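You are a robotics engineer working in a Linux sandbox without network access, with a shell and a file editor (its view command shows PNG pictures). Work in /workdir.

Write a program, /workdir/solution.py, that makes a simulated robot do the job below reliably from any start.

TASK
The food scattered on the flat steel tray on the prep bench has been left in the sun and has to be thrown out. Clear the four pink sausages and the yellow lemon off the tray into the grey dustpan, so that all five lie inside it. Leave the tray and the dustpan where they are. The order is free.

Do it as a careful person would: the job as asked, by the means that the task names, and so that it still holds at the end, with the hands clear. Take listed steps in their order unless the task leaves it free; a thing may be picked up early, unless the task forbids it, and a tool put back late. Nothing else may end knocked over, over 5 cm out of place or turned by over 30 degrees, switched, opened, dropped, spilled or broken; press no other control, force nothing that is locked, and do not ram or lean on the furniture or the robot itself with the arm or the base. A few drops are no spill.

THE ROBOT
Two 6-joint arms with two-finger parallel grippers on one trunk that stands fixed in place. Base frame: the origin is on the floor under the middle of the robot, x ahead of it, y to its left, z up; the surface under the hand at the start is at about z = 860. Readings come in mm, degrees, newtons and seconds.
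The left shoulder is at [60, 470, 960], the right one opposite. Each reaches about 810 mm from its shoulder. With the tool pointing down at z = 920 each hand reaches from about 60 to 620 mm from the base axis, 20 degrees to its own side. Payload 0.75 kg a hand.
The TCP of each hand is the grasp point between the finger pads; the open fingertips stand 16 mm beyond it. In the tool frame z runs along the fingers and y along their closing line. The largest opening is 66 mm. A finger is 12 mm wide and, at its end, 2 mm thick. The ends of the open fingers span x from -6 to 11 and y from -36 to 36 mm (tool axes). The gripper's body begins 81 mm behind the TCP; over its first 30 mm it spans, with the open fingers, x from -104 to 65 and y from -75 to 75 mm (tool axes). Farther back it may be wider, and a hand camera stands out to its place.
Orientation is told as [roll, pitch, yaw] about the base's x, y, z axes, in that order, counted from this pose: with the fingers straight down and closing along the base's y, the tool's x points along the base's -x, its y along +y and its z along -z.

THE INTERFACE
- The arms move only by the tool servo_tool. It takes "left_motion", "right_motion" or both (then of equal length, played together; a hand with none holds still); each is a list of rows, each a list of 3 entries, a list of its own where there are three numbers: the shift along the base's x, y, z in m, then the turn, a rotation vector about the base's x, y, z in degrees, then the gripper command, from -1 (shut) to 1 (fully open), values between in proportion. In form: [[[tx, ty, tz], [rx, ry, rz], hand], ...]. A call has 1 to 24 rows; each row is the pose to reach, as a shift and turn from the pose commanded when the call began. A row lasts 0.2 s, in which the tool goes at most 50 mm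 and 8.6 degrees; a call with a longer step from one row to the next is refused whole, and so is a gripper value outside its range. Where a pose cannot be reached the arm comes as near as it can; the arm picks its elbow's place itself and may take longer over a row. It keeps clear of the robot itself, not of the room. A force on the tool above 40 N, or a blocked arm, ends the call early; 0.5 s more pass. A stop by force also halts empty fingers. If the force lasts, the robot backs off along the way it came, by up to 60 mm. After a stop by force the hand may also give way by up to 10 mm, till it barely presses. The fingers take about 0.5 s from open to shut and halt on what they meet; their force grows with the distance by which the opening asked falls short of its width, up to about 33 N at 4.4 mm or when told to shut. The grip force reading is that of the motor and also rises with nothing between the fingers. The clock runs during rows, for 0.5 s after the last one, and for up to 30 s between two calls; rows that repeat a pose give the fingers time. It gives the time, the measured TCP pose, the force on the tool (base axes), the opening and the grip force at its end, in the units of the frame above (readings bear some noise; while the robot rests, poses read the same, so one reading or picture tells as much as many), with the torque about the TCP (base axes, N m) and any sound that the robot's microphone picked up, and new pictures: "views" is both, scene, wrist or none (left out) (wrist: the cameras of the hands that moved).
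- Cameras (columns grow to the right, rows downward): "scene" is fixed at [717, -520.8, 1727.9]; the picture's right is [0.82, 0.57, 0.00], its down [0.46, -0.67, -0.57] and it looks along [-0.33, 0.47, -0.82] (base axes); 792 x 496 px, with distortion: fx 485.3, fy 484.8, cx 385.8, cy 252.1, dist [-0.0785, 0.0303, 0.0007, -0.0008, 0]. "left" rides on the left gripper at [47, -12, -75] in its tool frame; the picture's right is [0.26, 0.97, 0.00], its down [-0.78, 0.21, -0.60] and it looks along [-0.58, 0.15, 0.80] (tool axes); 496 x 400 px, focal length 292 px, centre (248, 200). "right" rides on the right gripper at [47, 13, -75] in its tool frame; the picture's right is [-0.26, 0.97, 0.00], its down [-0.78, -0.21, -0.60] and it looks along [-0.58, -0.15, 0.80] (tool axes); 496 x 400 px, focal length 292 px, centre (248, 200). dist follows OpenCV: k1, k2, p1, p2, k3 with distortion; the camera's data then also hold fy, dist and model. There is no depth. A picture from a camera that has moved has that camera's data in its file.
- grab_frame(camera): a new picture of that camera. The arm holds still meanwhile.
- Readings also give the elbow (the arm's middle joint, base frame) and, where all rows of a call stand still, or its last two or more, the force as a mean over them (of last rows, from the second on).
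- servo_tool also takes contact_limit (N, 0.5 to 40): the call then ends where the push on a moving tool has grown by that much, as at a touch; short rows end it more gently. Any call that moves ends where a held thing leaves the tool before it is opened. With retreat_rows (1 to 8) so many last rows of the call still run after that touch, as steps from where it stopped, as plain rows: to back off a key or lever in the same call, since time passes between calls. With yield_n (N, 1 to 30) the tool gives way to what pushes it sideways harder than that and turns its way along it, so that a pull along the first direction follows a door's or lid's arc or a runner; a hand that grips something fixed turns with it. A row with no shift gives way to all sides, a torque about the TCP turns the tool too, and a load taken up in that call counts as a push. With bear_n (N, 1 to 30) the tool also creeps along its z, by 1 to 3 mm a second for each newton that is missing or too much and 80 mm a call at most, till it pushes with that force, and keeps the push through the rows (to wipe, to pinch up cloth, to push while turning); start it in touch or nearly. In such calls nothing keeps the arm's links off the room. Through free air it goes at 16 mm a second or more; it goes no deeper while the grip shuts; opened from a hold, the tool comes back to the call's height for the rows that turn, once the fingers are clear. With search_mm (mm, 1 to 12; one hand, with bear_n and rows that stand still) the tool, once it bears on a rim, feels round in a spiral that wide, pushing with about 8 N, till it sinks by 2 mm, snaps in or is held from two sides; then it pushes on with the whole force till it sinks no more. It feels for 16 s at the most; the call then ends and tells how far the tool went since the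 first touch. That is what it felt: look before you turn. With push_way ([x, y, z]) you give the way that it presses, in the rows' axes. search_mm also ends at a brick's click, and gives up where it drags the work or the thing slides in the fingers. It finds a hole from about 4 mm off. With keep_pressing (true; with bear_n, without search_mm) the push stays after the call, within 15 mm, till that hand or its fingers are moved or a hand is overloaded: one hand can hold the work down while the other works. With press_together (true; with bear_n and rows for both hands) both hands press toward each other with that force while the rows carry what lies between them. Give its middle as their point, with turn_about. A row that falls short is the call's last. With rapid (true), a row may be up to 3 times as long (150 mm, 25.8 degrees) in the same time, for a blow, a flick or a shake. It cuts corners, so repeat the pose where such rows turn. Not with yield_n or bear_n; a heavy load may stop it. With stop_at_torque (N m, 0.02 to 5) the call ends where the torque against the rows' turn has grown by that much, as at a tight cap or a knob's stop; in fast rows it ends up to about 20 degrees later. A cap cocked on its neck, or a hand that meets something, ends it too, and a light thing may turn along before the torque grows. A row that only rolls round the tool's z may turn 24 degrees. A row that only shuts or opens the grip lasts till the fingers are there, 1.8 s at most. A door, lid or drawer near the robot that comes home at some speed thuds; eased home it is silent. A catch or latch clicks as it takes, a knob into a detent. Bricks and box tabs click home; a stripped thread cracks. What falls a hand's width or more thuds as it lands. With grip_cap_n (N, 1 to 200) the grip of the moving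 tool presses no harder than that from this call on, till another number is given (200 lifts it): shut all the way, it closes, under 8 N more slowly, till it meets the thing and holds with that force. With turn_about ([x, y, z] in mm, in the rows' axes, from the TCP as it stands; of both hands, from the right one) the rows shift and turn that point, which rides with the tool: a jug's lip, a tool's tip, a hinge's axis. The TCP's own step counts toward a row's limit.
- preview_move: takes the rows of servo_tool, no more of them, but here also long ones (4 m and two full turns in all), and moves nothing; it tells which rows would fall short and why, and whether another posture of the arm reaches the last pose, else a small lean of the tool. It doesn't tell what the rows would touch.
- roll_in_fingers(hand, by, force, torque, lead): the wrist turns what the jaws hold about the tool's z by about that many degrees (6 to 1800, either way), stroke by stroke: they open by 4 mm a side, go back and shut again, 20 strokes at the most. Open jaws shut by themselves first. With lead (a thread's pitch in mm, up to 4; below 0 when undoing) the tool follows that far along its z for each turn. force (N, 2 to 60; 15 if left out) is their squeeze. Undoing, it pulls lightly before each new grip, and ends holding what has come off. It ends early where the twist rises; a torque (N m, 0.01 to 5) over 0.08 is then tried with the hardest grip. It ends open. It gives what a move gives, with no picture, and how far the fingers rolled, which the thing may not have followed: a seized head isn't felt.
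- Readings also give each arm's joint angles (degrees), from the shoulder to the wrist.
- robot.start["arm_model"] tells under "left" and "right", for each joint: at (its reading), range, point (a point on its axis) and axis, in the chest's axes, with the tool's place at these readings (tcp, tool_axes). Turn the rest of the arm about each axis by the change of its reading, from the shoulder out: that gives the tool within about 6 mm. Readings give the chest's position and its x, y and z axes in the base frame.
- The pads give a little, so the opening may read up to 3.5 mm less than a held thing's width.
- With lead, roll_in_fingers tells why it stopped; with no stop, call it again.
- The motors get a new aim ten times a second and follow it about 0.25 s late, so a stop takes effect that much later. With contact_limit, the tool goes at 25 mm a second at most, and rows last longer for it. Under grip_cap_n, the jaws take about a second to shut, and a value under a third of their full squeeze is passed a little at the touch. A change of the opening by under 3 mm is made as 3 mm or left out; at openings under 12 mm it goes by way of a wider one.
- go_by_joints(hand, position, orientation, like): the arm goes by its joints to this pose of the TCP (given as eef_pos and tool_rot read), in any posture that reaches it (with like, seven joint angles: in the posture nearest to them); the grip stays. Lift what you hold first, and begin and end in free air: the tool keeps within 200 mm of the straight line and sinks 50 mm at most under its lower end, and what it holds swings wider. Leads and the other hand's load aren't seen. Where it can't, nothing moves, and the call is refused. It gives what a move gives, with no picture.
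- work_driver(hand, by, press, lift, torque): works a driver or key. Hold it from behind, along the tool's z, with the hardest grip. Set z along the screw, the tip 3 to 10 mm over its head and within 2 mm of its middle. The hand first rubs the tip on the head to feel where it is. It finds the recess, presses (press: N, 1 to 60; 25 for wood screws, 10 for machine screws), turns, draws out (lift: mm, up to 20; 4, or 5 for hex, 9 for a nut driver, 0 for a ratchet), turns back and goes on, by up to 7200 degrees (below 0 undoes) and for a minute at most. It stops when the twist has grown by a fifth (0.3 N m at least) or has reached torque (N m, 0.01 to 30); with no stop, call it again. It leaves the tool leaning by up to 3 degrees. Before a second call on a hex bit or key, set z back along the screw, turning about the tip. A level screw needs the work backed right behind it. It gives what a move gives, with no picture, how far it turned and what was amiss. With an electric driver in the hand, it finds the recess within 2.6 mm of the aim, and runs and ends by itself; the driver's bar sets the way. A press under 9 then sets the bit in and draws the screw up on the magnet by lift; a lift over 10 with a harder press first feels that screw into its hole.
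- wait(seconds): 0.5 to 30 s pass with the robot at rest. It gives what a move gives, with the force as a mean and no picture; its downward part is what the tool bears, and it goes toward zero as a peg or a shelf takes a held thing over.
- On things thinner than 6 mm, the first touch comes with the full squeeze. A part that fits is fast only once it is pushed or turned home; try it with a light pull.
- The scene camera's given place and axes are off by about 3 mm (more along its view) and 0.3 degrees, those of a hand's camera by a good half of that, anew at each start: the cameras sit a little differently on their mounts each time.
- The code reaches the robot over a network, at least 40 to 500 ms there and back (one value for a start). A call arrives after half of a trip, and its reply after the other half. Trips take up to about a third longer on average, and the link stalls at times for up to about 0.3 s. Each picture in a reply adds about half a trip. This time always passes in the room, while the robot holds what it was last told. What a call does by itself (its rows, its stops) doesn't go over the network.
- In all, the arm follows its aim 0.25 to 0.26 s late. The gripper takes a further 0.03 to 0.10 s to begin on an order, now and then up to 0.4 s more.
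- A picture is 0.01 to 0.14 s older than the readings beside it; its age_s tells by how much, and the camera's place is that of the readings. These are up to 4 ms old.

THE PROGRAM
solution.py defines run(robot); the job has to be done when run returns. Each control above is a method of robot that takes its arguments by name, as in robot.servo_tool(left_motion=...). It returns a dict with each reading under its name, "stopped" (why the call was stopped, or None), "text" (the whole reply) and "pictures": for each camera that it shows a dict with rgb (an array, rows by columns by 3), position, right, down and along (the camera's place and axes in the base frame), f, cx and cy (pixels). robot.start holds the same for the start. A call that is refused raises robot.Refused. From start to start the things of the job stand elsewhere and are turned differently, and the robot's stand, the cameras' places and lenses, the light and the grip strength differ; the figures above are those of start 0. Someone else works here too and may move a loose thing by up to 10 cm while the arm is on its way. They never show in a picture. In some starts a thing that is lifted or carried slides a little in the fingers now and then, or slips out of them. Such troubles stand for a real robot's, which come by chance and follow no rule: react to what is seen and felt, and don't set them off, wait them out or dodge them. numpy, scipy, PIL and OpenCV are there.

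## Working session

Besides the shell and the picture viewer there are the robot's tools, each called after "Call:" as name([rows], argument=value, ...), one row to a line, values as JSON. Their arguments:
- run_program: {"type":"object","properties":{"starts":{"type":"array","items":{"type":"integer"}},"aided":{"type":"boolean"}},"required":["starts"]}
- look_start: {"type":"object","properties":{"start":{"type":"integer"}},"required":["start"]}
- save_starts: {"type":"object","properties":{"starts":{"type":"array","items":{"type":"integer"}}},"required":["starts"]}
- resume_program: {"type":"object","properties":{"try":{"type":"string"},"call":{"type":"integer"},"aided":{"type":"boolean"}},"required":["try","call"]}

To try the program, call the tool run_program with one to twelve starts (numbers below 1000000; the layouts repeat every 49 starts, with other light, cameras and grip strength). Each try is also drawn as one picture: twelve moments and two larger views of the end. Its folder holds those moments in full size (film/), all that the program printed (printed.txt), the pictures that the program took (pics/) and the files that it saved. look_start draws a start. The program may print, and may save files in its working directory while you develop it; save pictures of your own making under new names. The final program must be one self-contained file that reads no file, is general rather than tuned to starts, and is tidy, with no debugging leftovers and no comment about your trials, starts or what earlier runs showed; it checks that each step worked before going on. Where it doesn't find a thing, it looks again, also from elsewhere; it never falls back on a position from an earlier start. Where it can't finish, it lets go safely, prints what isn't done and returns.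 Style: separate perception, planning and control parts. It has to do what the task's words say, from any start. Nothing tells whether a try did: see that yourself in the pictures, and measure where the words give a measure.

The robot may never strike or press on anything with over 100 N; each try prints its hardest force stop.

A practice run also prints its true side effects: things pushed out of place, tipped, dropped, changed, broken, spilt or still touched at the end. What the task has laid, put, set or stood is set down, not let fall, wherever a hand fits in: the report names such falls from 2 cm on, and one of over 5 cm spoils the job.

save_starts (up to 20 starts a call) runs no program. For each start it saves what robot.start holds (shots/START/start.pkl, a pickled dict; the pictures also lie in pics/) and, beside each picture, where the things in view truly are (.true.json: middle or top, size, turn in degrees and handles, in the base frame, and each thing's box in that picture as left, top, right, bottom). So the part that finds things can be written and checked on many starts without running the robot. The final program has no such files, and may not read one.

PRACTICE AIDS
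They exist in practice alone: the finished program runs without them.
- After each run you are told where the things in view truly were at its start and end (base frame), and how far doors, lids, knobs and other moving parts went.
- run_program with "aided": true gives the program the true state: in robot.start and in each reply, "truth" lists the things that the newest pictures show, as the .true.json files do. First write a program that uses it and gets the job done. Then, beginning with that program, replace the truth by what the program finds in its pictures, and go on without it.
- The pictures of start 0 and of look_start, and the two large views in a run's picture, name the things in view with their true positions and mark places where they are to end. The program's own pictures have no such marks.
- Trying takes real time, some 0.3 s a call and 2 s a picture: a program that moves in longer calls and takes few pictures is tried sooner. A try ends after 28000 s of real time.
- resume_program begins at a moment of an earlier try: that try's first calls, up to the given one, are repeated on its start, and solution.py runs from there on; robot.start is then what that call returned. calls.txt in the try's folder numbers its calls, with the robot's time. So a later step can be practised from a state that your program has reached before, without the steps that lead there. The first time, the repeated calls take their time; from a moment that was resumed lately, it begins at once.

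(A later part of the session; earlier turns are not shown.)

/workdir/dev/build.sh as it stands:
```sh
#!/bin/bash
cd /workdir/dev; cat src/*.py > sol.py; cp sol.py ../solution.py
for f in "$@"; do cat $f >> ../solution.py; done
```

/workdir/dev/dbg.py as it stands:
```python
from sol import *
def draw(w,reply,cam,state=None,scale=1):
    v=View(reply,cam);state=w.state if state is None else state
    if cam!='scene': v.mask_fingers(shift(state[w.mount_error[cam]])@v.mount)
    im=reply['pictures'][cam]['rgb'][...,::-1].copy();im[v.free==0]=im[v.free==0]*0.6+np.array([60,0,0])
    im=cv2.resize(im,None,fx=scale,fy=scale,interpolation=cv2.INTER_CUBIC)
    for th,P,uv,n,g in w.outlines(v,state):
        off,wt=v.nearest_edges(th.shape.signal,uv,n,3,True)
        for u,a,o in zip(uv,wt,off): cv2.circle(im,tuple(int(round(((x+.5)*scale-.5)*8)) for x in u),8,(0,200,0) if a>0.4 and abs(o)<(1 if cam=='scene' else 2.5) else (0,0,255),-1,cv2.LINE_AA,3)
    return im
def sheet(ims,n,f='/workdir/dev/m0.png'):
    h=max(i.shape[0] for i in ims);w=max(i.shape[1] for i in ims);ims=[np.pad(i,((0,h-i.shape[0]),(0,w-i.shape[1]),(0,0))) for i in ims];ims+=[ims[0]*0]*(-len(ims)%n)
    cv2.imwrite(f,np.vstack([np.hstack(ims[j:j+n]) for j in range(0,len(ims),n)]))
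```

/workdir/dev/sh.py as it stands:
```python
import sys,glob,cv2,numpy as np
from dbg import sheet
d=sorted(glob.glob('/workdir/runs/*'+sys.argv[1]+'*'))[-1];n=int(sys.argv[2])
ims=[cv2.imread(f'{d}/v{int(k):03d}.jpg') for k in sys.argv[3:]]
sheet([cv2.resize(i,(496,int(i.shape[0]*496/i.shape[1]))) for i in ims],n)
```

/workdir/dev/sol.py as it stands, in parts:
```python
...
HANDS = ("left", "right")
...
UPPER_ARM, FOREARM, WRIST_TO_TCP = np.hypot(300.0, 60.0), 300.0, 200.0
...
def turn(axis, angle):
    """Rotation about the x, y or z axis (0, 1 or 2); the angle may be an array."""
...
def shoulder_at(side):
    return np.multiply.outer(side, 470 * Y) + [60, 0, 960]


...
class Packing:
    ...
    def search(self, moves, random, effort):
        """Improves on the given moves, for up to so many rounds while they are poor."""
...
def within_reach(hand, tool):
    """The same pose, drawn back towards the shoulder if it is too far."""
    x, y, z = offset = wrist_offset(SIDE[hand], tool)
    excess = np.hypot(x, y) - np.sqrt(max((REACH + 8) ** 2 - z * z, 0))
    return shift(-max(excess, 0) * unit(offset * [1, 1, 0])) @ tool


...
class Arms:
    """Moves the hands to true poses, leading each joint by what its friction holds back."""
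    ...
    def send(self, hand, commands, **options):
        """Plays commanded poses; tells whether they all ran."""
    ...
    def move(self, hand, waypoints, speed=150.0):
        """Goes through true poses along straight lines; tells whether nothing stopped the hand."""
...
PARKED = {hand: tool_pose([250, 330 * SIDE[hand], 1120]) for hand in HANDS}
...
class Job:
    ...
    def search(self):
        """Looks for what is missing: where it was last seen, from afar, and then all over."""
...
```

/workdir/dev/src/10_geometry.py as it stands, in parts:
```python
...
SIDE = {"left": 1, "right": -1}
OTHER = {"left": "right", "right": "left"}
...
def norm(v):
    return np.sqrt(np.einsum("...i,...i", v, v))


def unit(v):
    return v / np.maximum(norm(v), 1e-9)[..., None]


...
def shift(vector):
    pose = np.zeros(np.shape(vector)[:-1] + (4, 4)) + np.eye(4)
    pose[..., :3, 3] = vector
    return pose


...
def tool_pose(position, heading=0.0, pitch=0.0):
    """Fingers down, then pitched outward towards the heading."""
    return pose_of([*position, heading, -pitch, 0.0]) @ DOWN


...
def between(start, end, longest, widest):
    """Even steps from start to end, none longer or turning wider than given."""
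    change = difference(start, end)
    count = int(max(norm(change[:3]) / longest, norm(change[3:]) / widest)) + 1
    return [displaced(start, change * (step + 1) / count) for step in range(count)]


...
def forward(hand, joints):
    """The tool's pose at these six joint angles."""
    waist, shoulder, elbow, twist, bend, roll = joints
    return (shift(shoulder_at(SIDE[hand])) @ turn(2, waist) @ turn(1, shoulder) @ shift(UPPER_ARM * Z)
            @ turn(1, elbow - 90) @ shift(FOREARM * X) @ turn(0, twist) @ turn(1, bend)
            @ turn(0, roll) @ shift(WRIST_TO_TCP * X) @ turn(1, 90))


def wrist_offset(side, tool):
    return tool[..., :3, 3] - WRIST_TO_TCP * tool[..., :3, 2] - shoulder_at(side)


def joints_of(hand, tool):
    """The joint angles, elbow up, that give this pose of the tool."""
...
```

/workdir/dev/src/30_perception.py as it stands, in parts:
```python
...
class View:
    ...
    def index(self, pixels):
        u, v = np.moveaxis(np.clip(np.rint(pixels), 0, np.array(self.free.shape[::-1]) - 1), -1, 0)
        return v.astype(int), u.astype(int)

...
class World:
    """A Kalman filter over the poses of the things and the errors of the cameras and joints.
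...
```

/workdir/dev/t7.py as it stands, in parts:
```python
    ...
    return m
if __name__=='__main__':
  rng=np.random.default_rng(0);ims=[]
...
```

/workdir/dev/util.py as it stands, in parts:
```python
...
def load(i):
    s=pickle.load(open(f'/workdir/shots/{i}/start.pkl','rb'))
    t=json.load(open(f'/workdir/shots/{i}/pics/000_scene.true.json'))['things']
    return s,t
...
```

View /workdir/runs/010_start8/film.png

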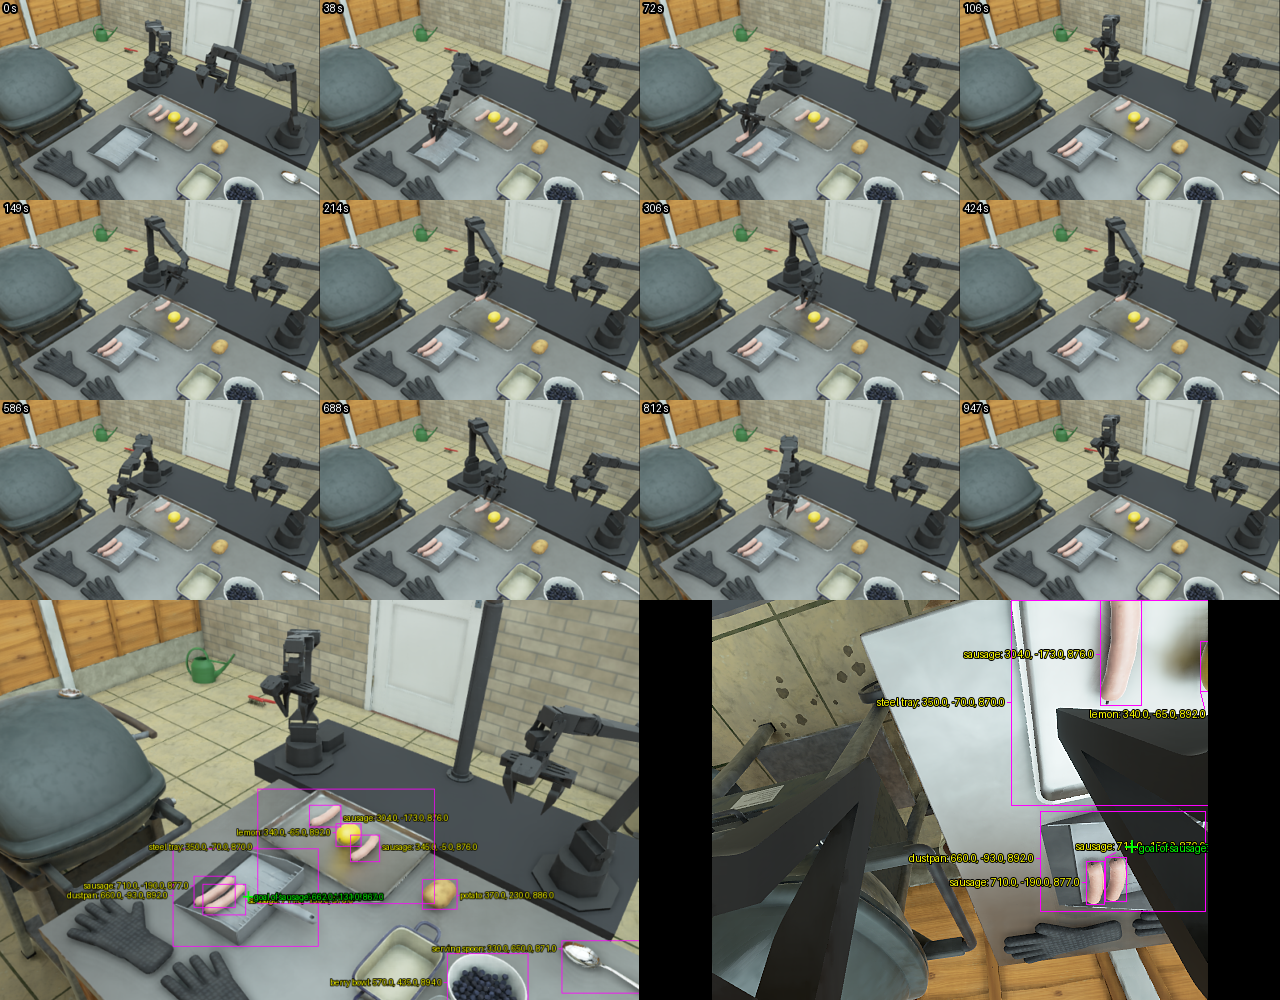

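```bash
cd /workdir/runs/010_start8; sed -n 130,215p trace.txt | cut -c1-180; grep STEP trace.txt
```

```text
     [  0.   19.3   0.5  76.6 -65.3   1.   70.3   0.1   1.1  -1. ]]
APPROACH
  move r to [ 402.5 -136.2  955.1] err [-1.7 -3.2 -5.5 -3.1  1.6  0.1] F [-26.3 -18.1  -3.8] w 65.7 d 589 
  look 26 right t=92 cpu=0.2 ..+... [ 0.  -0.2 -0.4 -0.1 -0.   0. ]
     vs truth 0:-5,0,-0,0 1:1,-0,0,-2 2:-5,-1,1,-0 3:-6,-1,1,-0 4:-7,-1,2,1 5:-6,-1,0,0
  move r to [ 392.2 -130.8  921.9] err [ 2.2 -1.   6.2  0.7 -1.   0.3] F [27.2 17.2  1.4] w 46.6 d 572 
  move r to [ 392.2 -130.8  921.9] err [-1.9 -1.5 -5.5 -0.7  0.8 -0.1] F [-11.1  -7.6   0.1] w 43.7 d 571 
  move r to [ 392.2 -130.8  921.9] err [-1.5 -0.4  2.5  0.   0.1  0.2] F [16.3 11.5 -2.5] w 43.7 d 572 
  look 27 right t=96 cpu=0.7 ..X... [ 0.   0.  -0.4 -0.1 -0.  -0. ]
     vs truth 0:-5,0,-0,0 1:1,-0,0,-2 3:-6,-1,1,-0 4:-7,-1,2,1 5:-6,-1,0,0
APPROACH -> False
  move r to [ 390.7 -131.2  955.1] err [-0.5 -0.4  0.6 -0.1 -0.1  0. ] F [-5.7 -4.7 -9. ] w 43.7 d 579 
  move r to [ 304.8 -146.6 1050. ] err [-1.1 -2.1 -2.   1.7 -0.3  1.1] F [ -8.2 -11.8  -7.6] w 65.7 d 491 
  look 28 right t=102 cpu=0.7 ++X+.. [0.5 0.5 0.  0.1 0.1 0.1]
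     vs truth 0:-5,-0,-0,0 1:1,-0,0,-2 3:-6,-1,1,0 4:-7,-1,2,1 5:-6,-1,0,0
  move r to [ 250. -330. 1120.] err [ 0.8 -0.3  8.9  0.7 -1.5 -0.4] F [9.6 7.4 8.6] w 65.7 d 434 
  look 29 scene t=105 cpu=0.6 ++++++ 
     vs truth 0:-5,1,-0,0 1:0,-0,0,-2 2:-7,-1,-0,-1 3:-6,-1,1,-0 4:-6,0,1,1 5:-5,-1,1,-0
   search n=3 side=None cost=0.8 worst=0.6 [  7.   38.6  -1.   17.2  13.1   2.  115.5   0.7  -3.5  -1. ]
   search n=3 side=-1 cost=0.8 worst=0.6 [  7.   38.5  -0.8  17.4  12.8   2.  115.5   0.7  -3.4  -1. ]
STEP right sausage 1 0 at [ 280.8 -184.2  875.9   -6.6   -0.1   -0. ]  cpu=1
    [[  7.   38.5  -0.8  17.4  12.8   2.  115.5   0.7  -3.4  -1. ]
     [  5.4  22.9   1.7  -1.  -53.3   2.  104.8   0.5   9.1  -1. ]
     [  0.   18.8   0.5  76.9 -66.    1.   70.4   0.1   1.3  -1. ]]
APPROACH
  move r to [ 228.  -175.4  954.8] err [-4.6 -2.7 -2.2 -0.7 -0.5  0.6] F [ 0.4 -1.1  5.8] w 65.7 d 339 
  look 30 right t=109 cpu=0.2 +.+.++ [ 0.1 -0.1  0.   0.1 -0.1 -0. ]
     vs truth 0:-5,1,-0,0 1:0,-0,0,-2 2:-7,-1,0,0 3:-6,-1,1,-0 4:-6,0,1,1 5:-5,-1,1,-0
  move r to [ 243.6 -177.1  921.2] err [ 0.4 -1.4 -0.4 -0.1 -0.4  0. ] F [-0.4  2.1  4.8] w 45.0 d 327 
  look 31 right t=111 cpu=0.2 ..+.++ [-0.   0.1  0.1  0.  -0.1  0. ]
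     vs truth 0:-5,1,-0,0 1:0,-0,0,-2 2:-6,-1,0,0 3:-6,-1,1,-0 4:-6,0,1,1 5:-5,-0,1,-0
  move r to [ 258.6 -178.5  903.5] err [-0.1 -0.7 -0.2 -0.2  0.2  0.1] F [-0.4  4.   6.5] w 43.7 d 325 
  look 32 right t=113 cpu=0.5 X.+..+ [-0.   0.1 -0.1  0.   0.   0. ]
     vs truth 1:0,-0,0,-2 2:-6,-1,0,0 3:-6,-1,1,-0 4:-6,0,1,1 5:-5,-0,2,-0
  move r to [ 272.4 -179.6  886.3] err [ 0.4  0.1 -0.4  0.2  0.   0.1] F [0.5 3.8 6.9] w 43.7 d 322 
  look 33 right t=115 cpu=0.4 X.+.XX [-0.   0.   0.3 -0.   0.  -0. ]
     vs truth 1:0,-0,0,-2 2:-6,-1,0,1 3:-6,-1,1,-0
APPROACH -> True
  grip r 0 {'grip_cap_n': 6.0} -> 24.3 5.5 
  look 34 right t=118 cpu=0.2 X...XX [ 0. -0. -0. -0.  0. -0.]
     inhand [  1.1  -2.5 -13.8  -1.7  38.3  -0.7]
     vs truth 1:0,-0,0,-2 2:-5,-1,-1,1 3:-6,-1,1,-0
LOWER
  move r to [ 273.7 -180.5  958.3] err [-1.1 -1.  -2.  -0.5  0.4 -0.3] F [ -0.7  -1.2 -10.3] w 24.3 d 348 
  look 35 right t=120 cpu=0.5 X.+.XX [-0.1  0.2 -0.   0.   0.   0. ]
     inhand [  1.   -2.9 -13.   -2.5  37.8  -0.8]
     vs truth 1:0,-0,0,-2 2:-6,-1,-0,1 3:-6,-1,1,-0
LOWER -> False
LOWER
  look 36 right t=120 cpu=0.5 X.+.XX [ 0.  -0.1 -0.  -0.  -0.  -0. ]
     inhand [  1.6  -3.  -12.1  -2.   37.4  -1.1]
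     vs truth 1:0,-0,0,-2 2:-6,-1,-0,1 3:-6,-1,1,-0
LOWER -> False
LOWER
  look 37 right t=120 cpu=0.2 X.+.XX [ 0. -0.  0. -0. -0. -0.]
     inhand [  1.8  -2.8 -11.8  -2.1  37.2  -1.1]
     vs truth 1:0,-0,0,-2 2:-6,-1,-1,0 3:-6,-1,1,-0
LOWER -> False
LOWER
  look 38 right t=120 cpu=0.2 X.+.XX [-0. -0. -0. -0.  0.  0.]
     inhand [  1.8  -2.7 -11.4  -2.3  37.1  -1.6]
     vs truth 1:0,-0,0,-2 2:-6,-1,-0,0 3:-6,-1,1,-0
  move r to [ 274.5 -180.6  957.2] err [ 0.8  3.4  4.   0.8 -0.2  0.2] F [ 2.5 15.4 -0.5] w 24.3 d 345 
  look 39 right t=123 cpu=0.7 X.+.XX [-0.1 -0.1 -0.2 -0.   0.   0. ]
     inhand [  1.3  -2.8 -11.8  -3.   37.4  -1.5]
     vs truth 1:0,-0,0,-2 2:-6,-0,1,1 3:-6,-1,1,-0
  move r to [ 274.7 -180.5  957.5] err [ 0.5 -2.  -1.4 -0.1  0.1  0.1] F [1.3 2.8 4.6] w 24.3 d 342 
  move r to [ 274.7 -180.5  915.9] err [ 1.1 -1.1 -1.4 -0.2 -0.1  0.1] F [0.9 2.5 5.5] w 24.3 d 326 
  look 40 right t=127 cpu=0.2 X.+.XX [ 0. -0. -0.  0.  0. -0.]
     inhand [  0.8  -3.  -12.3  -3.1  37.7  -1.6]
     vs truth 1:0,-0,0,-2 2:-7,-1,-1,0 3:-6,-1,1,-0
  move r to [ 274.8 -180.3  894.6] err [-0.5  0.5  1.1  0.1 -0.  -0.3] F [1.4 2.2 5.6] w 24.3 d 321 
  look 41 right t=129 cpu=0.2 X.+.XX [ 0. -0. -0. -0. -0. -0.]
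     inhand [  0.6  -3.2 -12.8  -2.7  38.1  -1.8]
     vs truth 1:0,-0,0,-2 2:-6,-0,-1,1 3:-6,-1,1,-0
  move r to [ 274.7 -180.2  887.1] err [ 0.2 -0.2 -0.7 -0.2 -0.2  0.1] F [0.7 4.3 5.5] w 24.3 d 318 
LOWER -> True
  grip r 31.0 {} -> 31.3 0.1 
  move r to [ 275.  -181.4  954.4] err [-1.9 -2.7  0.1 -0.1  0.5  0.2] F [-1.  -1.8 -9.4] w 31.3 d 339 
  move r to [ 234.3 -202.1 1050. ] err [ 4.7  2.1 -1.8  0.4  1.1 -0.7] F [ -7.9 -10.   -7.9] w 66.1 d 433 
  look 42 right t=136 cpu=2.0 X++++X [-0.1  0.2 -0.   0.   0.   0.1]
     vs truth 1:0,-0,0,-2 2:-6,-1,-0,0 3:-6,-1,1,-0 4:-3,1,-0,4
  move r to [ 539.9 -128.1 1005.9] err [ -3.    1.1 -11.5  -0.6   0.4   0.4] F [-18.5 -12.4  -4.7] w 66.1 d 550 
  look 43 right t=141 cpu=1.1 X...+X [ 0.2 -0.   0.2  0.  -0.   0. ]
     vs truth 1:0,-0,0,-2 2:-6,-1,-0,0 3:-6,-1,1,-0 4:-4,0,0,2
  move r to [ 586.  -211.5 1005.9] err [2.7 1.5 0.2 0.3 0.5 0.1] F [-24.  -10.8  -8.8] w 66.1 d 555 
STEP right sausage 3 0 at [ 345.9 -190.3  876.2    1.9   -0.5   -0. ]  cpu=6
STEP right sausage 4 0 at [343.4  49.7 876.5   0.2  -0.3  -0. ]  cpu=1
STEP right sausage 1 180 at [ 354.4 -131.   876.6   -2.    -0.5    0.1]  cpu=1
STEP right sausage 1 0 at [ 280.8 -184.2  875.9   -6.6   -0.1   -0. ]  cpu=1
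STEP right sausage 1 0 at [ 284.2 -184.7  875.9   -4.6   -0.1   -0. ]  cpu=1
STEP right sausage 1 0 at [ 286.3 -184.2  875.9   -4.9   -0.1   -0. ]  cpu=1
STEP right sausage 1 0 at [ 287.5 -183.2  876.1   -3.8   -0.2   -0. ]  cpu=1
STEP right sausage 1 0 at [ 287.7 -182.8  875.8   -3.4    0.1   -0. ]  cpu=1
STEP right sausage 1 0 at [ 289.4 -181.7  876.1   -4.6   -0.2   -0. ]  cpu=1
STEP right sausage 1 0 at [ 288.6 -181.3  876.    -4.    -0.1   -0. ]  cpu=1
STEP right sausage 1 0 at [ 289.6 -180.7  875.9   -3.9   -0.1   -0. ]  cpu=1
STEP right sausage 1 0 at [ 290.2 -180.7  875.9   -3.7   -0.1   -0. ]  cpu=1
STEP right sausage 1 0 at [ 291.9 -180.3  876.    -3.9   -0.2   -0.1]  cpu=1
STEP right sausage 1 0 at [ 292.1 -180.1  875.9   -4.3   -0.    -0. ]  cpu=1
STEP right sausage 1 0 at [ 293.1 -178.6  876.    -5.7   -0.1   -0. ]  cpu=1
STEP right sausage 1 0 at [ 293.3 -178.3  876.    -5.8   -0.1   -0. ]  cpu=1
STEP right sausage 1 0 at [ 293.8 -178.8  876.    -5.5   -0.1   -0. ]  cpu=1
STEP right sausage 1 0 at [ 294.6 -178.6  876.1   -5.6   -0.3   -0.1]  cpu=1
STEP right sausage 1 0 at [ 294.8 -177.8  875.9   -5.6    0.    -0. ]  cpu=1
STEP right sausage 1 0 at [ 295.7 -177.3  876.    -4.6   -0.2   -0. ]  cpu=1
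STEP right sausage 1 0 at [ 297.  -175.3  876.    -4.6   -0.1   -0. ]  cpu=1
STEP right sausage 1 0 at [ 297.2 -174.8  875.9   -4.    -0.    -0. ]  cpu=1
```

```bash
cd /workdir/dev; python sh.py 010_ 4 9 10 12 14 15 26 27 28 29 30 31 32
```

```text
(no output)
```

View /workdir/dev/m0.png

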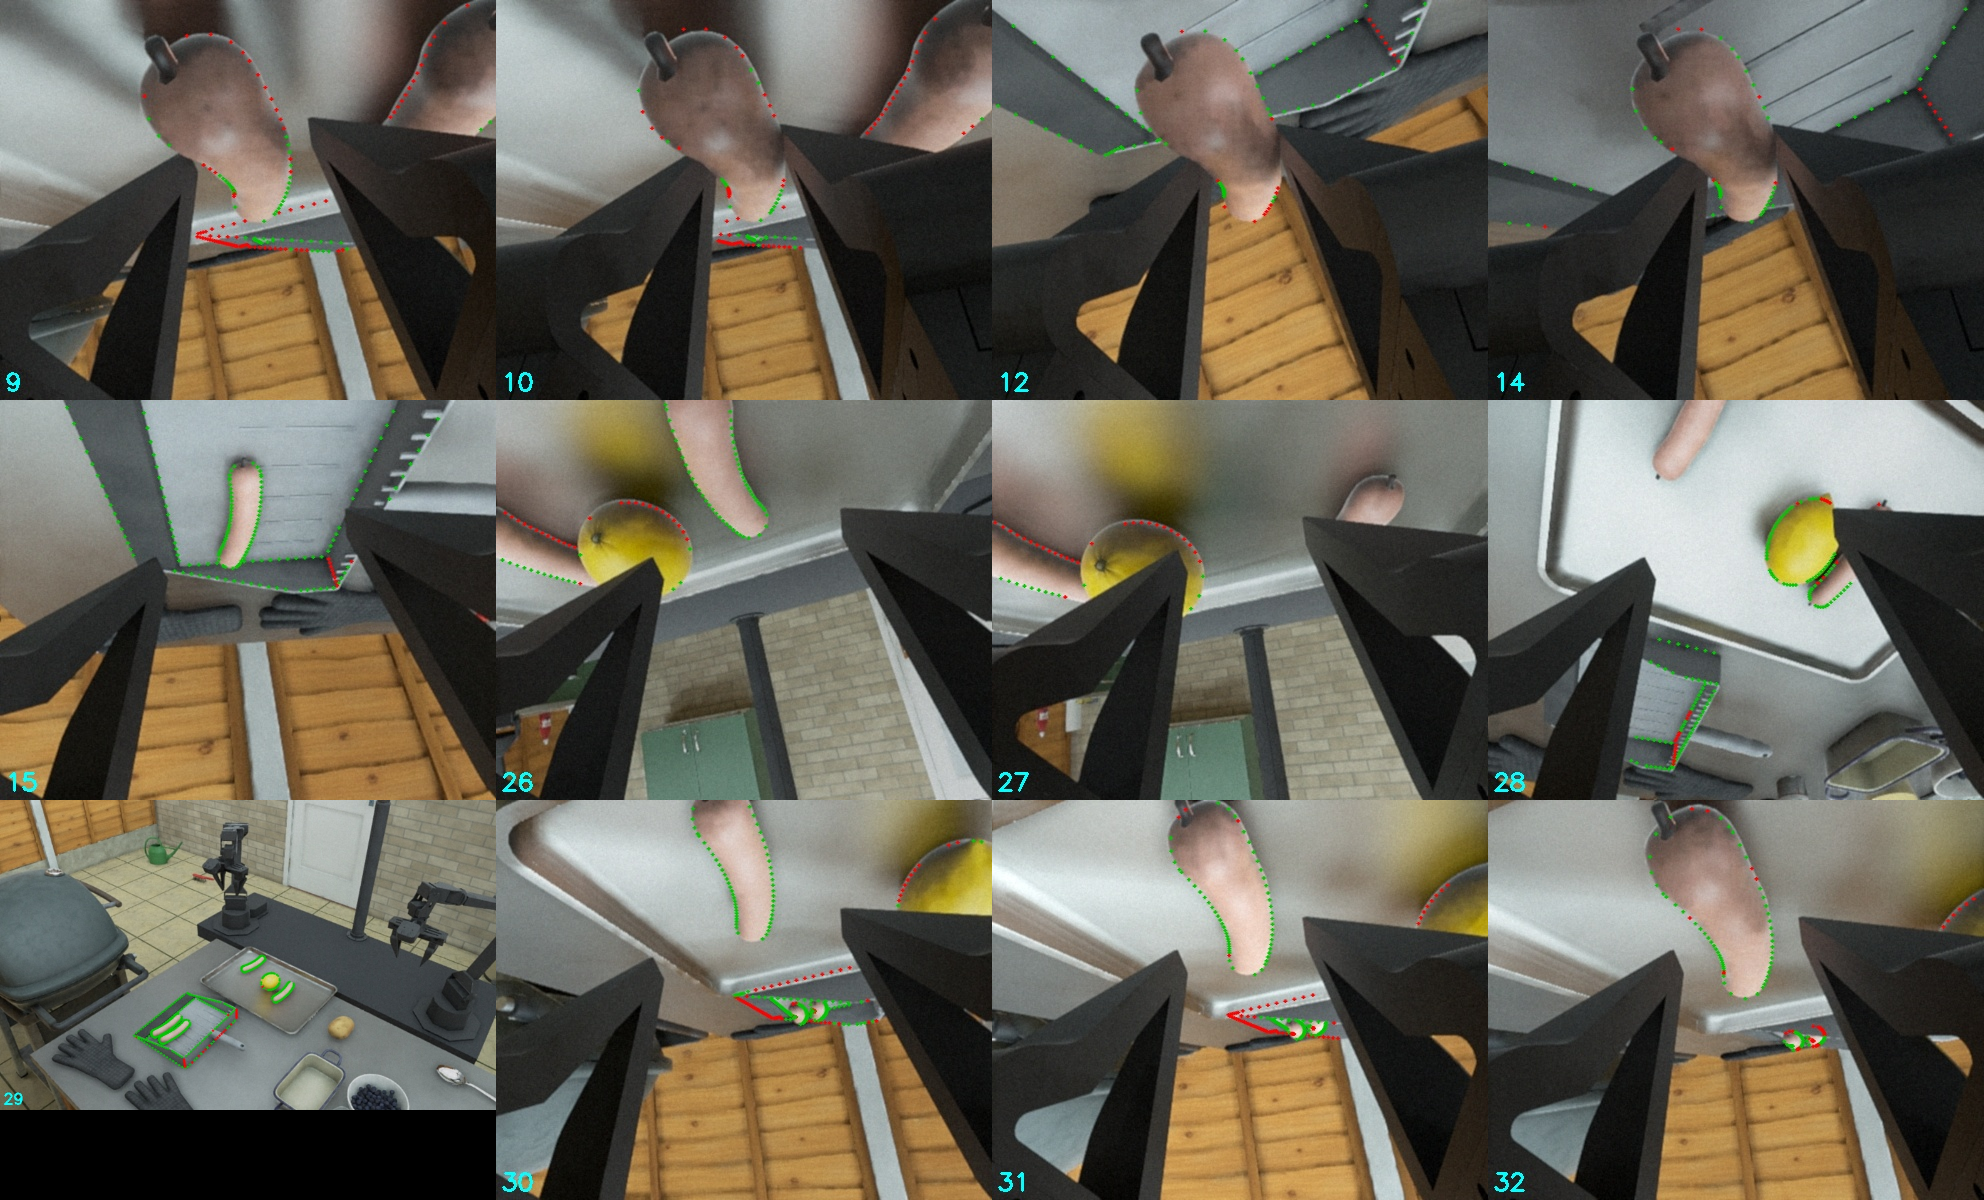

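```bash
cd /workdir/runs/010_start8; ls | grep -v -E '^[ov][0-9]' ; sed -n 1,12p calls.txt | cut -c1-400; grep -E "move" trace.txt | awk '{print}' | sed -n 1,400p | python3 -c "
import sys,re
import numpy as np
E=[]
for l in sys.stdin:
    m=re.search(r'err \[(.*?)\] F \[(.*?)\]',l);E.append([*map(float,m.group(1).split()),*map(float,m.group(2).split())])
E=np.array(E);print(len(E),np.percentile(E[:,2],[0,5,25,50,75,95,100]),np.percentile(np.linalg.norm(E[:,6:],axis=1),[50,90,99,100]))"; cat /workdir/dev/x2.py
```

```text
calls.txt
film
film.png
pics
printed.txt
solution.py
trace.txt
1 5.1 s servo_tool
2 7.1 s servo_tool
3 7.3 s grab_frame
4 10.0 s servo_tool
5 10.1 s grab_frame
6 18.8 s servo_tool
7 18.9 s grab_frame
8 21.1 s servo_tool
9 21.2 s grab_frame
10 22.7 s servo_tool
11 23.7 s servo_tool
12 24.8 s servo_tool
342 [-22.4    -9.7    -1.3    -0.1     1.175   9.79   18.7  ] [ 8.43267453 19.61642096 32.18757698 36.6601964 ]
def run(robot):
    w = World(robot.start); a = Arms(robot, w); h='right'; log=[]
    a.move('left', [tool_pose([250, 330, 1120])])
    print([k for k in robot.grab_frame(camera='right')])
    for pose in (tool_pose([320,-100,960],0,35), tool_pose([600,-60,960],30,42)):
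        a.move(h,[within_reach(h,pose)]); q0=joints_of(h,a.command[h])
        amp=np.array([0.8,2.0,1.6,1.2,1.2,1.2])
        seq=list(np.linspace(0,1,4))+[1,1,1]+list(np.linspace(1,-1,21))+[-1,-1,-1]+list(np.linspace(-1,1,21))+[-1,1,-1,1,0,0,0,0]
        for k in seq:
            c=between(a.command[h],forward(h,q0+k*amp),45,8);a.send(h,c+c[-1:]); log.append((a.reply['t'],joints_of(h,a.command[h])-q0,w.joints[h]-q0,a.reply[h+'_contact_force']))
    _pk.dump(log,open('hyst.pkl','wb'))
```

```bash
cd /workdir/dev; cat > x3.py <<'EOF'


def run(robot):
    w = World(robot.start); a = Arms(robot, w); log=[]; rng=np.random.default_rng(1)
    for h in ('right','left'):
        a.move(OTHER[h], [PARKED[OTHER[h]]])
        for k in range(26):
            s=SIDE[h]
            if k%2: pose=tool_pose([rng.uniform(560,720),s*rng.uniform(-20,200),rng.uniform(985,1020)],-s*rng.uniform(0,50),rng.uniform(20,46))
            else: pose=tool_pose([rng.uniform(260,400),s*rng.uniform(-60,220),rng.uniform(985,1060)],-s*rng.uniform(-10,30),rng.uniform(0,46))
            pose=within_reach(h,pose); pose=shift(-12*unit(wrist_offset(s,pose)*[1,1,0]))@pose
            a.move(h,[pose],200); q0=joints_of(h,a.command[h]); row=[h]
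            amp=np.array([1,2.6,-1.5,1.5,1.5,1.5])
            for sg in (1,-1):
                c=between(a.command[h],forward(h,q0+sg*amp),30,8); c+=c[-1:]*2; c+=between(c[-1],forward(h,q0),12,3)
                ok=a.send(h,c+c[-1:]); row.append((ok,w.joints[h].copy(),joints_of(h,a.command[h])-w.joints[h],a.reply[h+'_contact_force']))
            log.append(row)
    _pk.dump(log,open('sag.pkl','wb'))
EOF
./build.sh trace.py x3.py
```

```text
(no output)
```

Call:
run_program(starts=[8,1,5], aided=true)

```text
start 8: the program ran to its end; ended at 334 s after 158 calls; force stops 0; side effects: none; picture: runs/011_start8/film.png
truly, at the start (base frame, mm): lemon middle [340.0, -65.0, 892.0], turned 0.0 degrees; dustpan middle [660.0, -93.0, 892.0], turned -86.0 degrees; sausage middle [350.0, -190.0, 876.0], turned 2.0 degrees; sausage middle [360.0, -130.0, 876.0], turned -2.0 degrees; sausage middle [345.0, -5.0, 876.0], turned 2.0 degrees; sausage middle [350.0, 50.0, 876.0], turned 0.0 degrees; steel tray middle [350.0, -70.0, 870.0], turned -90.0 degrees; potato middle [370.0, 230.0, 886.0], turned 0.0 degrees
truly, at the end (base frame, mm): lemon middle [340.0, -65.0, 892.0], turned 0.0 degrees; dustpan middle [660.0, -93.0, 892.0], turned -86.0 degrees; sausage middle [350.0, -190.0, 876.0], turned 2.0 degrees; sausage middle [360.0, -130.0, 876.0], turned -2.0 degrees; sausage middle [345.0, -5.0, 876.0], turned 2.0 degrees; sausage middle [350.0, 50.0, 876.0], turned 0.0 degrees; steel tray middle [350.0, -70.0, 870.0], turned -90.0 degrees; small enamel baking dish middle [625.0, 275.0, 890.0], turned 0.0 degrees; potato middle [370.0, 230.0, 886.0], turned 0.0 degrees; dial middle [840.0, 240.0, 908.0], turned to 0.0 degrees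 (shut 0.0, open 355.0); kitchen timer middle [840.0, 240.0, 877.0], turned -80.0 degrees; right heat glove middle [905.0, 28.0, 870.0]; berry bowl middle [570.0, 435.0, 894.0], turned -90.0 degrees; middle bench drawer middle [434.0, 370.0, 742.0], slid to 0.0 (shut 0.0, open 360.0); batter jug middle [770.0, 435.0, 932.0], turned 30.0 degrees
truly, parts that move: middle bench drawer slides from 0 (shut) to 360 (open) mm: 0 at the start, 0 to 0 on the way, 0 at the end; dial turns from 0 (shut) to 355 (open) degrees: 0 at the start, 0 to 0 on the way, 0 at the end

start 1: the program ran to its end; ended at 342 s after 158 calls; force stops 0; side effects: none; picture: runs/011_start1/film.png
truly, at the start (base frame, mm): lemon middle [340.0, -65.0, 892.0], turned 0.0 degrees; dustpan middle [684.0, -114.0, 892.0], turned 89.0 degrees; sausage middle [350.0, -190.0, 876.0], turned 2.0 degrees; sausage middle [360.0, -130.0, 876.0], turned -2.0 degrees; sausage middle [345.0, -5.0, 876.0], turned 2.0 degrees; sausage middle [350.0, 50.0, 876.0], turned 0.0 degrees; potato middle [370.0, 230.0, 886.0], turned 0.0 degrees; steel tray middle [350.0, -70.0, 870.0], turned -90.0 degrees
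truly, at the end (base frame, mm): lemon middle [340.0, -65.0, 892.0], turned 0.0 degrees; dustpan middle [684.0, -114.0, 892.0], turned 89.0 degrees; sausage middle [350.0, -190.0, 876.0], turned 2.0 degrees; sausage middle [360.0, -130.0, 876.0], turned -2.0 degrees; sausage middle [345.0, -5.0, 876.0], turned 2.0 degrees; sausage middle [350.0, 50.0, 876.0], turned 0.0 degrees; small enamel baking dish middle [625.0, 275.0, 890.0], turned 0.0 degrees; potato middle [370.0, 230.0, 886.0], turned 0.0 degrees; steel tray middle [350.0, -70.0, 870.0], turned -90.0 degrees; dial middle [840.0, 240.0, 908.0], turned to 0.0 degrees (shut 0.0, open 355.0); kitchen timer middle [840.0, 240.0, 877.0], turned -80.0 degrees; berry bowl middle [570.0, 435.0, 894.0], turned -90.0 degrees; right heat glove middle [905.0, 28.0, 870.0]; middle bench drawer middle [434.0, 370.0, 742.0], slid to 0.0 (shut 0.0, open 360.0); batter jug middle [770.0, 435.0, 932.0], turned 30.0 degrees
truly, parts that move: middle bench drawer slides from 0 (shut) to 360 (open) mm: 0 at the start, 0 to 0 on the way, 0 at the end; dial turns from 0 (shut) to 355 (open) degrees: 0 at the start, 0 to 0 on the way, 0 at the end

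start 5: the program ran to its end; ended at 356 s after 158 calls; force stops 0; side effects: none; picture: runs/011_start5/film.png
truly, at the start (base frame, mm): lemon middle [340.0, 35.0, 892.0], turned 0.0 degrees; dustpan middle [659.0, 111.0, 892.0], turned -93.0 degrees; sausage middle [350.0, -90.0, 876.0], turned 2.0 degrees; sausage middle [360.0, -30.0, 876.0], turned -2.0 degrees; sausage middle [345.0, 95.0, 876.0], turned 2.0 degrees; sausage middle [350.0, 150.0, 876.0], turned 0.0 degrees; steel tray middle [350.0, 30.0, 870.0], turned -90.0 degrees; potato middle [370.0, 330.0, 886.0], turned 0.0 degrees
truly, at the end (base frame, mm): lemon middle [340.0, 35.0, 892.0], turned 0.0 degrees; dustpan middle [659.0, 111.0, 892.0], turned -93.0 degrees; sausage middle [350.0, -90.0, 876.0], turned 2.0 degrees; sausage middle [360.0, -30.0, 876.0], turned -2.0 degrees; sausage middle [345.0, 95.0, 876.0], turned 2.0 degrees; sausage middle [350.0, 150.0, 876.0], turned 0.0 degrees; steel tray middle [350.0, 30.0, 870.0], turned -90.0 degrees; potato middle [370.0, 330.0, 886.0], turned 0.0 degrees; small enamel baking dish middle [625.0, 375.0, 890.0], turned 0.0 degrees; right heat glove middle [905.0, 128.0, 870.0]; dial middle [840.0, 340.0, 908.0], turned to 0.0 degrees (shut 0.0, open 355.0); kitchen timer middle [840.0, 340.0, 877.0], turned -80.0 degrees
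truly, parts that move: igniter button slides from 0 (shut) to 6 (open) mm: -0 at the start, -0 to -0 on the way, -0 at the end; middle bench drawer slides from 0 (shut) to 360 (open) mm: 0 at the start, 0 to 0 on the way, 0 at the end; dial turns from 0 (shut) to 355 (open) degrees: 0 at the start, 0 to 0 on the way, 0 at the end
```

```bash
cd /workdir/dev; cat > t8.py <<'EOF'
from sol import *; import pickle,glob
import matplotlib; matplotlib.use('Agg'); import matplotlib.pyplot as plt
np.set_printoptions(precision=2,suppress=True,linewidth=200)
def torques(hand,q,m=(0.0,0.6,1.0),com=90):
    side=SIDE[hand];F=[shift(shoulder_at(side))]
    steps=[(np.eye(4),2,q[0]),(np.eye(4),1,q[1]),(shift(UPPER_ARM*Z),1,q[2]-90),(shift(FOREARM*X),0,q[3]),(np.eye(4),1,q[4]),(np.eye(4),0,q[5])]
    T=F[0];ax=[];pt=[]
    for pre,a,ang in steps:
        T=T@pre@turn(a,ang);ax.append(T[:3,a]);pt.append(T[:3,3])
    return np.array(ax),np.array(pt),forward(hand,q)
if __name__=='__main__':
  fig,A=plt.subplots(4,6,figsize=(20,12))
  for d in sorted(glob.glob('../runs/011_*')):
    L=pickle.load(open(d+'/sag.pkl','rb'))
    for h in HANDS:
        R=[r for r in L if r[0]==h and r[1][0] and r[2][0]]
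        q=np.array([(r[1][1]+r[2][1])/2 for r in R]);b=np.array([(r[1][2]+r[2][2])/2 for r in R]);f=np.array([(r[2][2]-r[1][2])/2*[1,1,-1,1,1,1] for r in R])
        tau=[]
        for qq in q:
            ax,pt,T=torques(h,qq);c=T[:3,3]-110*T[:3,2];tau.append([np.cross(c-p,-Z)@a for a,p in zip(ax,pt)])
        tau=np.array(tau)
        for j in range(6):
            A[0,j].plot(tau[:,j],b[:,j],'o' if h=='left' else 'x');A[1,j].plot(tau[:,j],f[:,j],'o' if h=='left' else 'x');A[2,j].plot(q[:,j],b[:,j],'o' if h=='left' else 'x');A[3,j].plot(q[:,j],f[:,j],'o' if h=='left' else 'x')
  for a in A.ravel(): a.grid()
  plt.tight_layout();plt.savefig('m0.png',dpi=80)
EOF
python t8.py
```

```text
Traceback (most recent call last):
  File "/workdir/dev/t8.py", line 2, in <module>
    import matplotlib; matplotlib.use('Agg'); import matplotlib.pyplot as plt
    ^^^^^^^^^^^^^^^^^
ModuleNotFoundError: No module named 'matplotlib'
```

View /workdir/dev/m0.png

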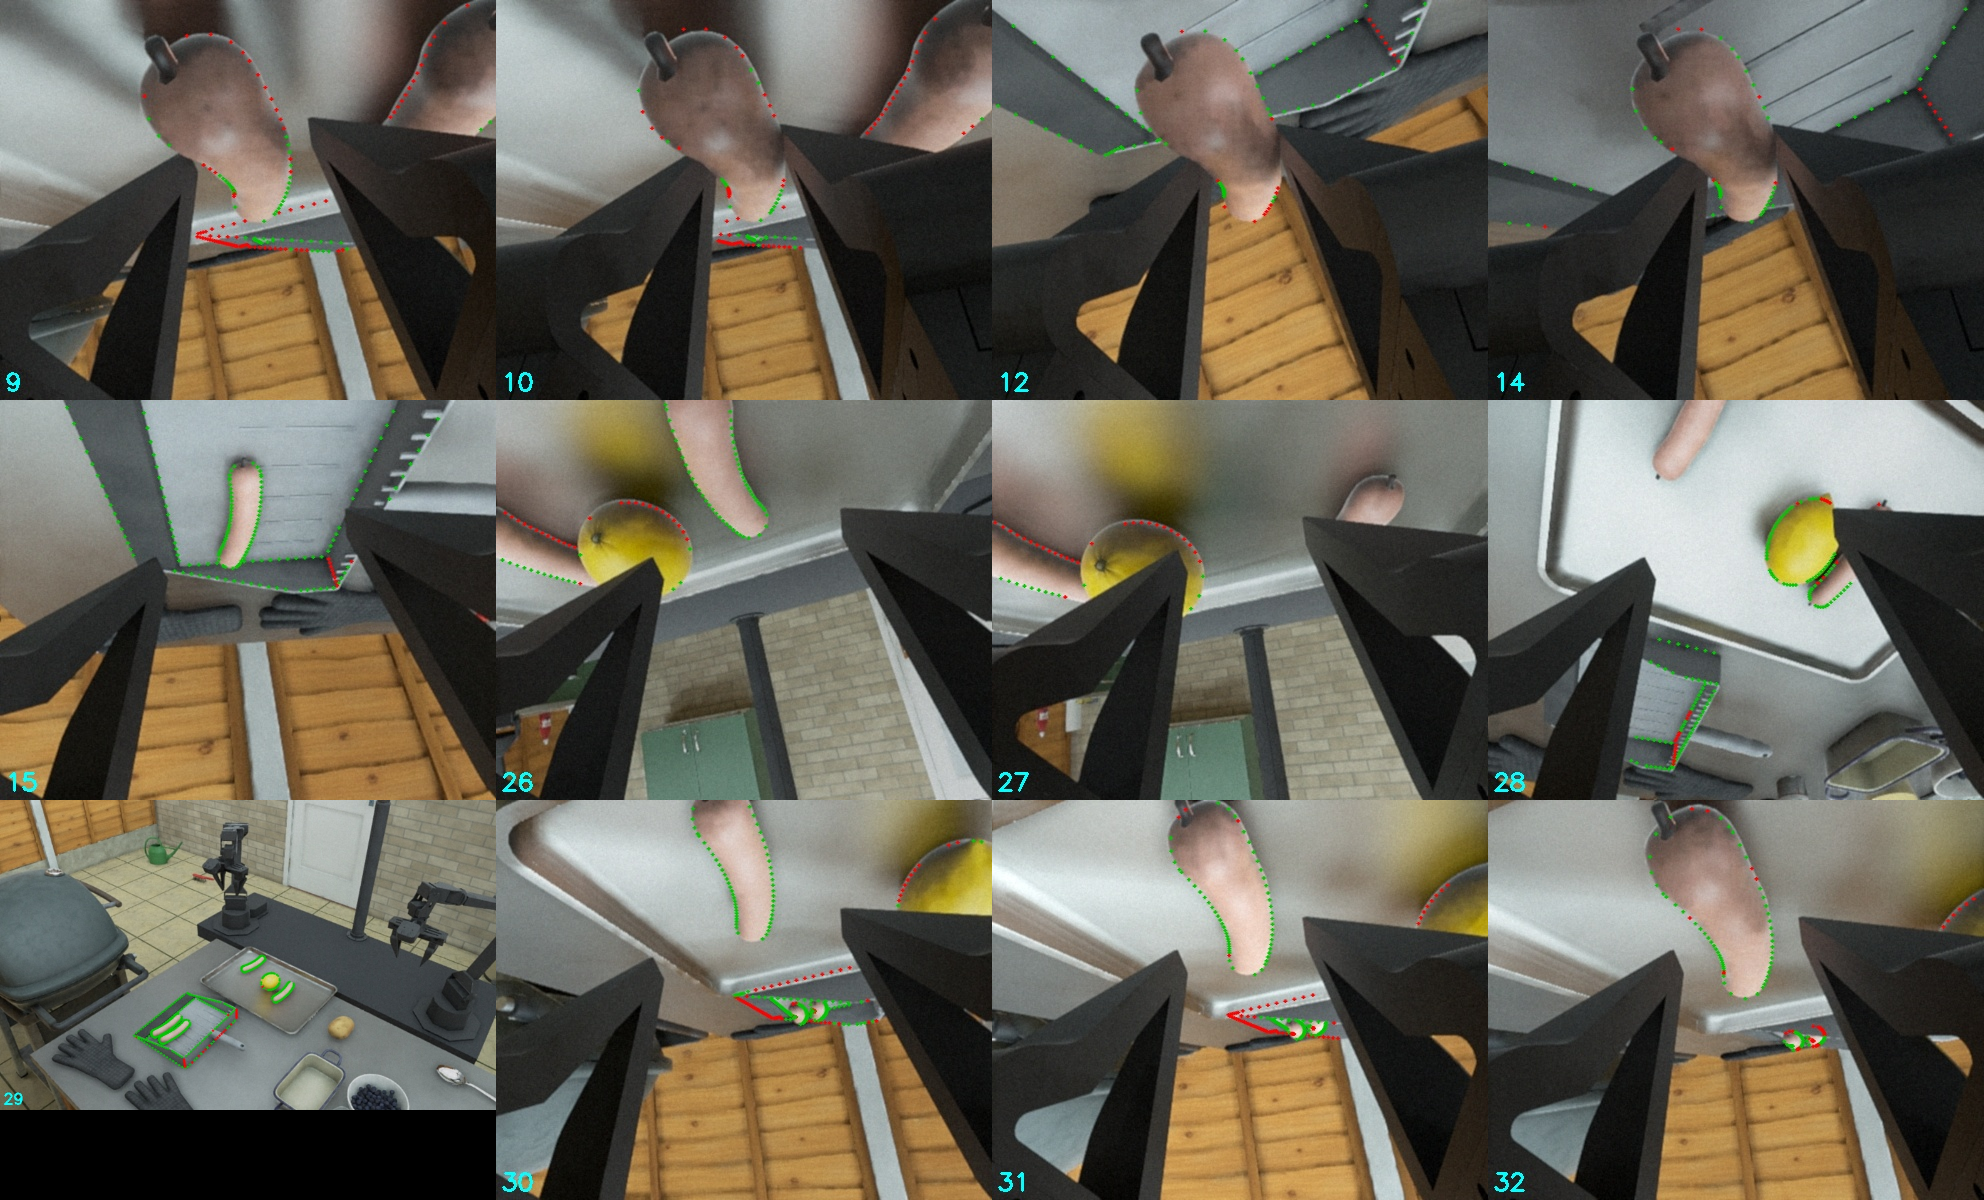

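```bash
cd /workdir/dev; cat >> dbg.py <<'EOF'
COL=[(255,0,0),(0,0,255),(0,160,0),(0,150,200),(200,0,200),(60,60,60),(200,200,0),(0,100,255)]
def scatter(series,title='',size=(270,230)):
    W,H=size;im=np.full((H,W,3),255,np.uint8);P=np.vstack([np.c_[x,y] for x,y in series]);lo,hi=P.min(0),P.max(0);hi=np.maximum(hi,lo+1e-3)
    px=lambda p:(int(10+(p[0]-lo[0])/(hi[0]-lo[0])*(W-20)),int(H-20-(p[1]-lo[1])/(hi[1]-lo[1])*(H-45)))
    cv2.line(im,px((lo[0],0)),px((hi[0],0)),(200,200,200))
    for k,(x,y) in enumerate(series):
        for p in zip(x,y): cv2.circle(im,px(p),2,COL[k%8],-1)
    cv2.putText(im,f'{title} y {lo[1]:.2f}..{hi[1]:.2f}',(3,12),0,0.42,(0,0,0));cv2.putText(im,f'x {lo[0]:.0f}..{hi[0]:.0f}',(3,H-4),0,0.42,(0,0,0));cv2.rectangle(im,(0,0),(W-1,H-1),(0,0,0));return im
EOF
python - <<'EOF'
s=open('t8.py').read()
s=s.replace("import matplotlib; matplotlib.use('Agg'); import matplotlib.pyplot as plt","from dbg import scatter,sheet")
a=s.index("if __name__")
s=s[:a]+'''def data():
  D=[]
  for d in sorted(glob.glob('../runs/011_*')):
    L=pickle.load(open(d+'/sag.pkl','rb'))
    for h in HANDS:
        R=[r for r in L if r[0]==h and r[1][0] and r[2][0]]
        q=np.array([(r[1][1]+r[2][1])/2 for r in R]);b=np.array([(r[1][2]+r[2][2])/2 for r in R]);f=np.array([(r[2][2]-r[1][2])/2*[1,1,-1,1,1,1] for r in R])
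        tau=[]
        for qq in q:
            ax,pt,T=torques(h,qq);c=T[:3,3]-110*T[:3,2];tau.append([np.cross(c-p,-Z)@a for a,p in zip(ax,pt)])
        D.append((h,q,b,f,np.array(tau)))
  return D
if __name__=='__main__':
  D=data()
  sheet([scatter([(d[xi][:,j],d[yi][:,j]) for d in D],f'{n}{j}') for xi,yi,n in((4,2,'b/tau'),(4,3,'f/tau'),(1,2,'b/q'),(1,3,'f/q')) for j in range(6)],6)
'''
open('t8.py','w').write(s)
EOF
python t8.py
```

```text
(no output)
```

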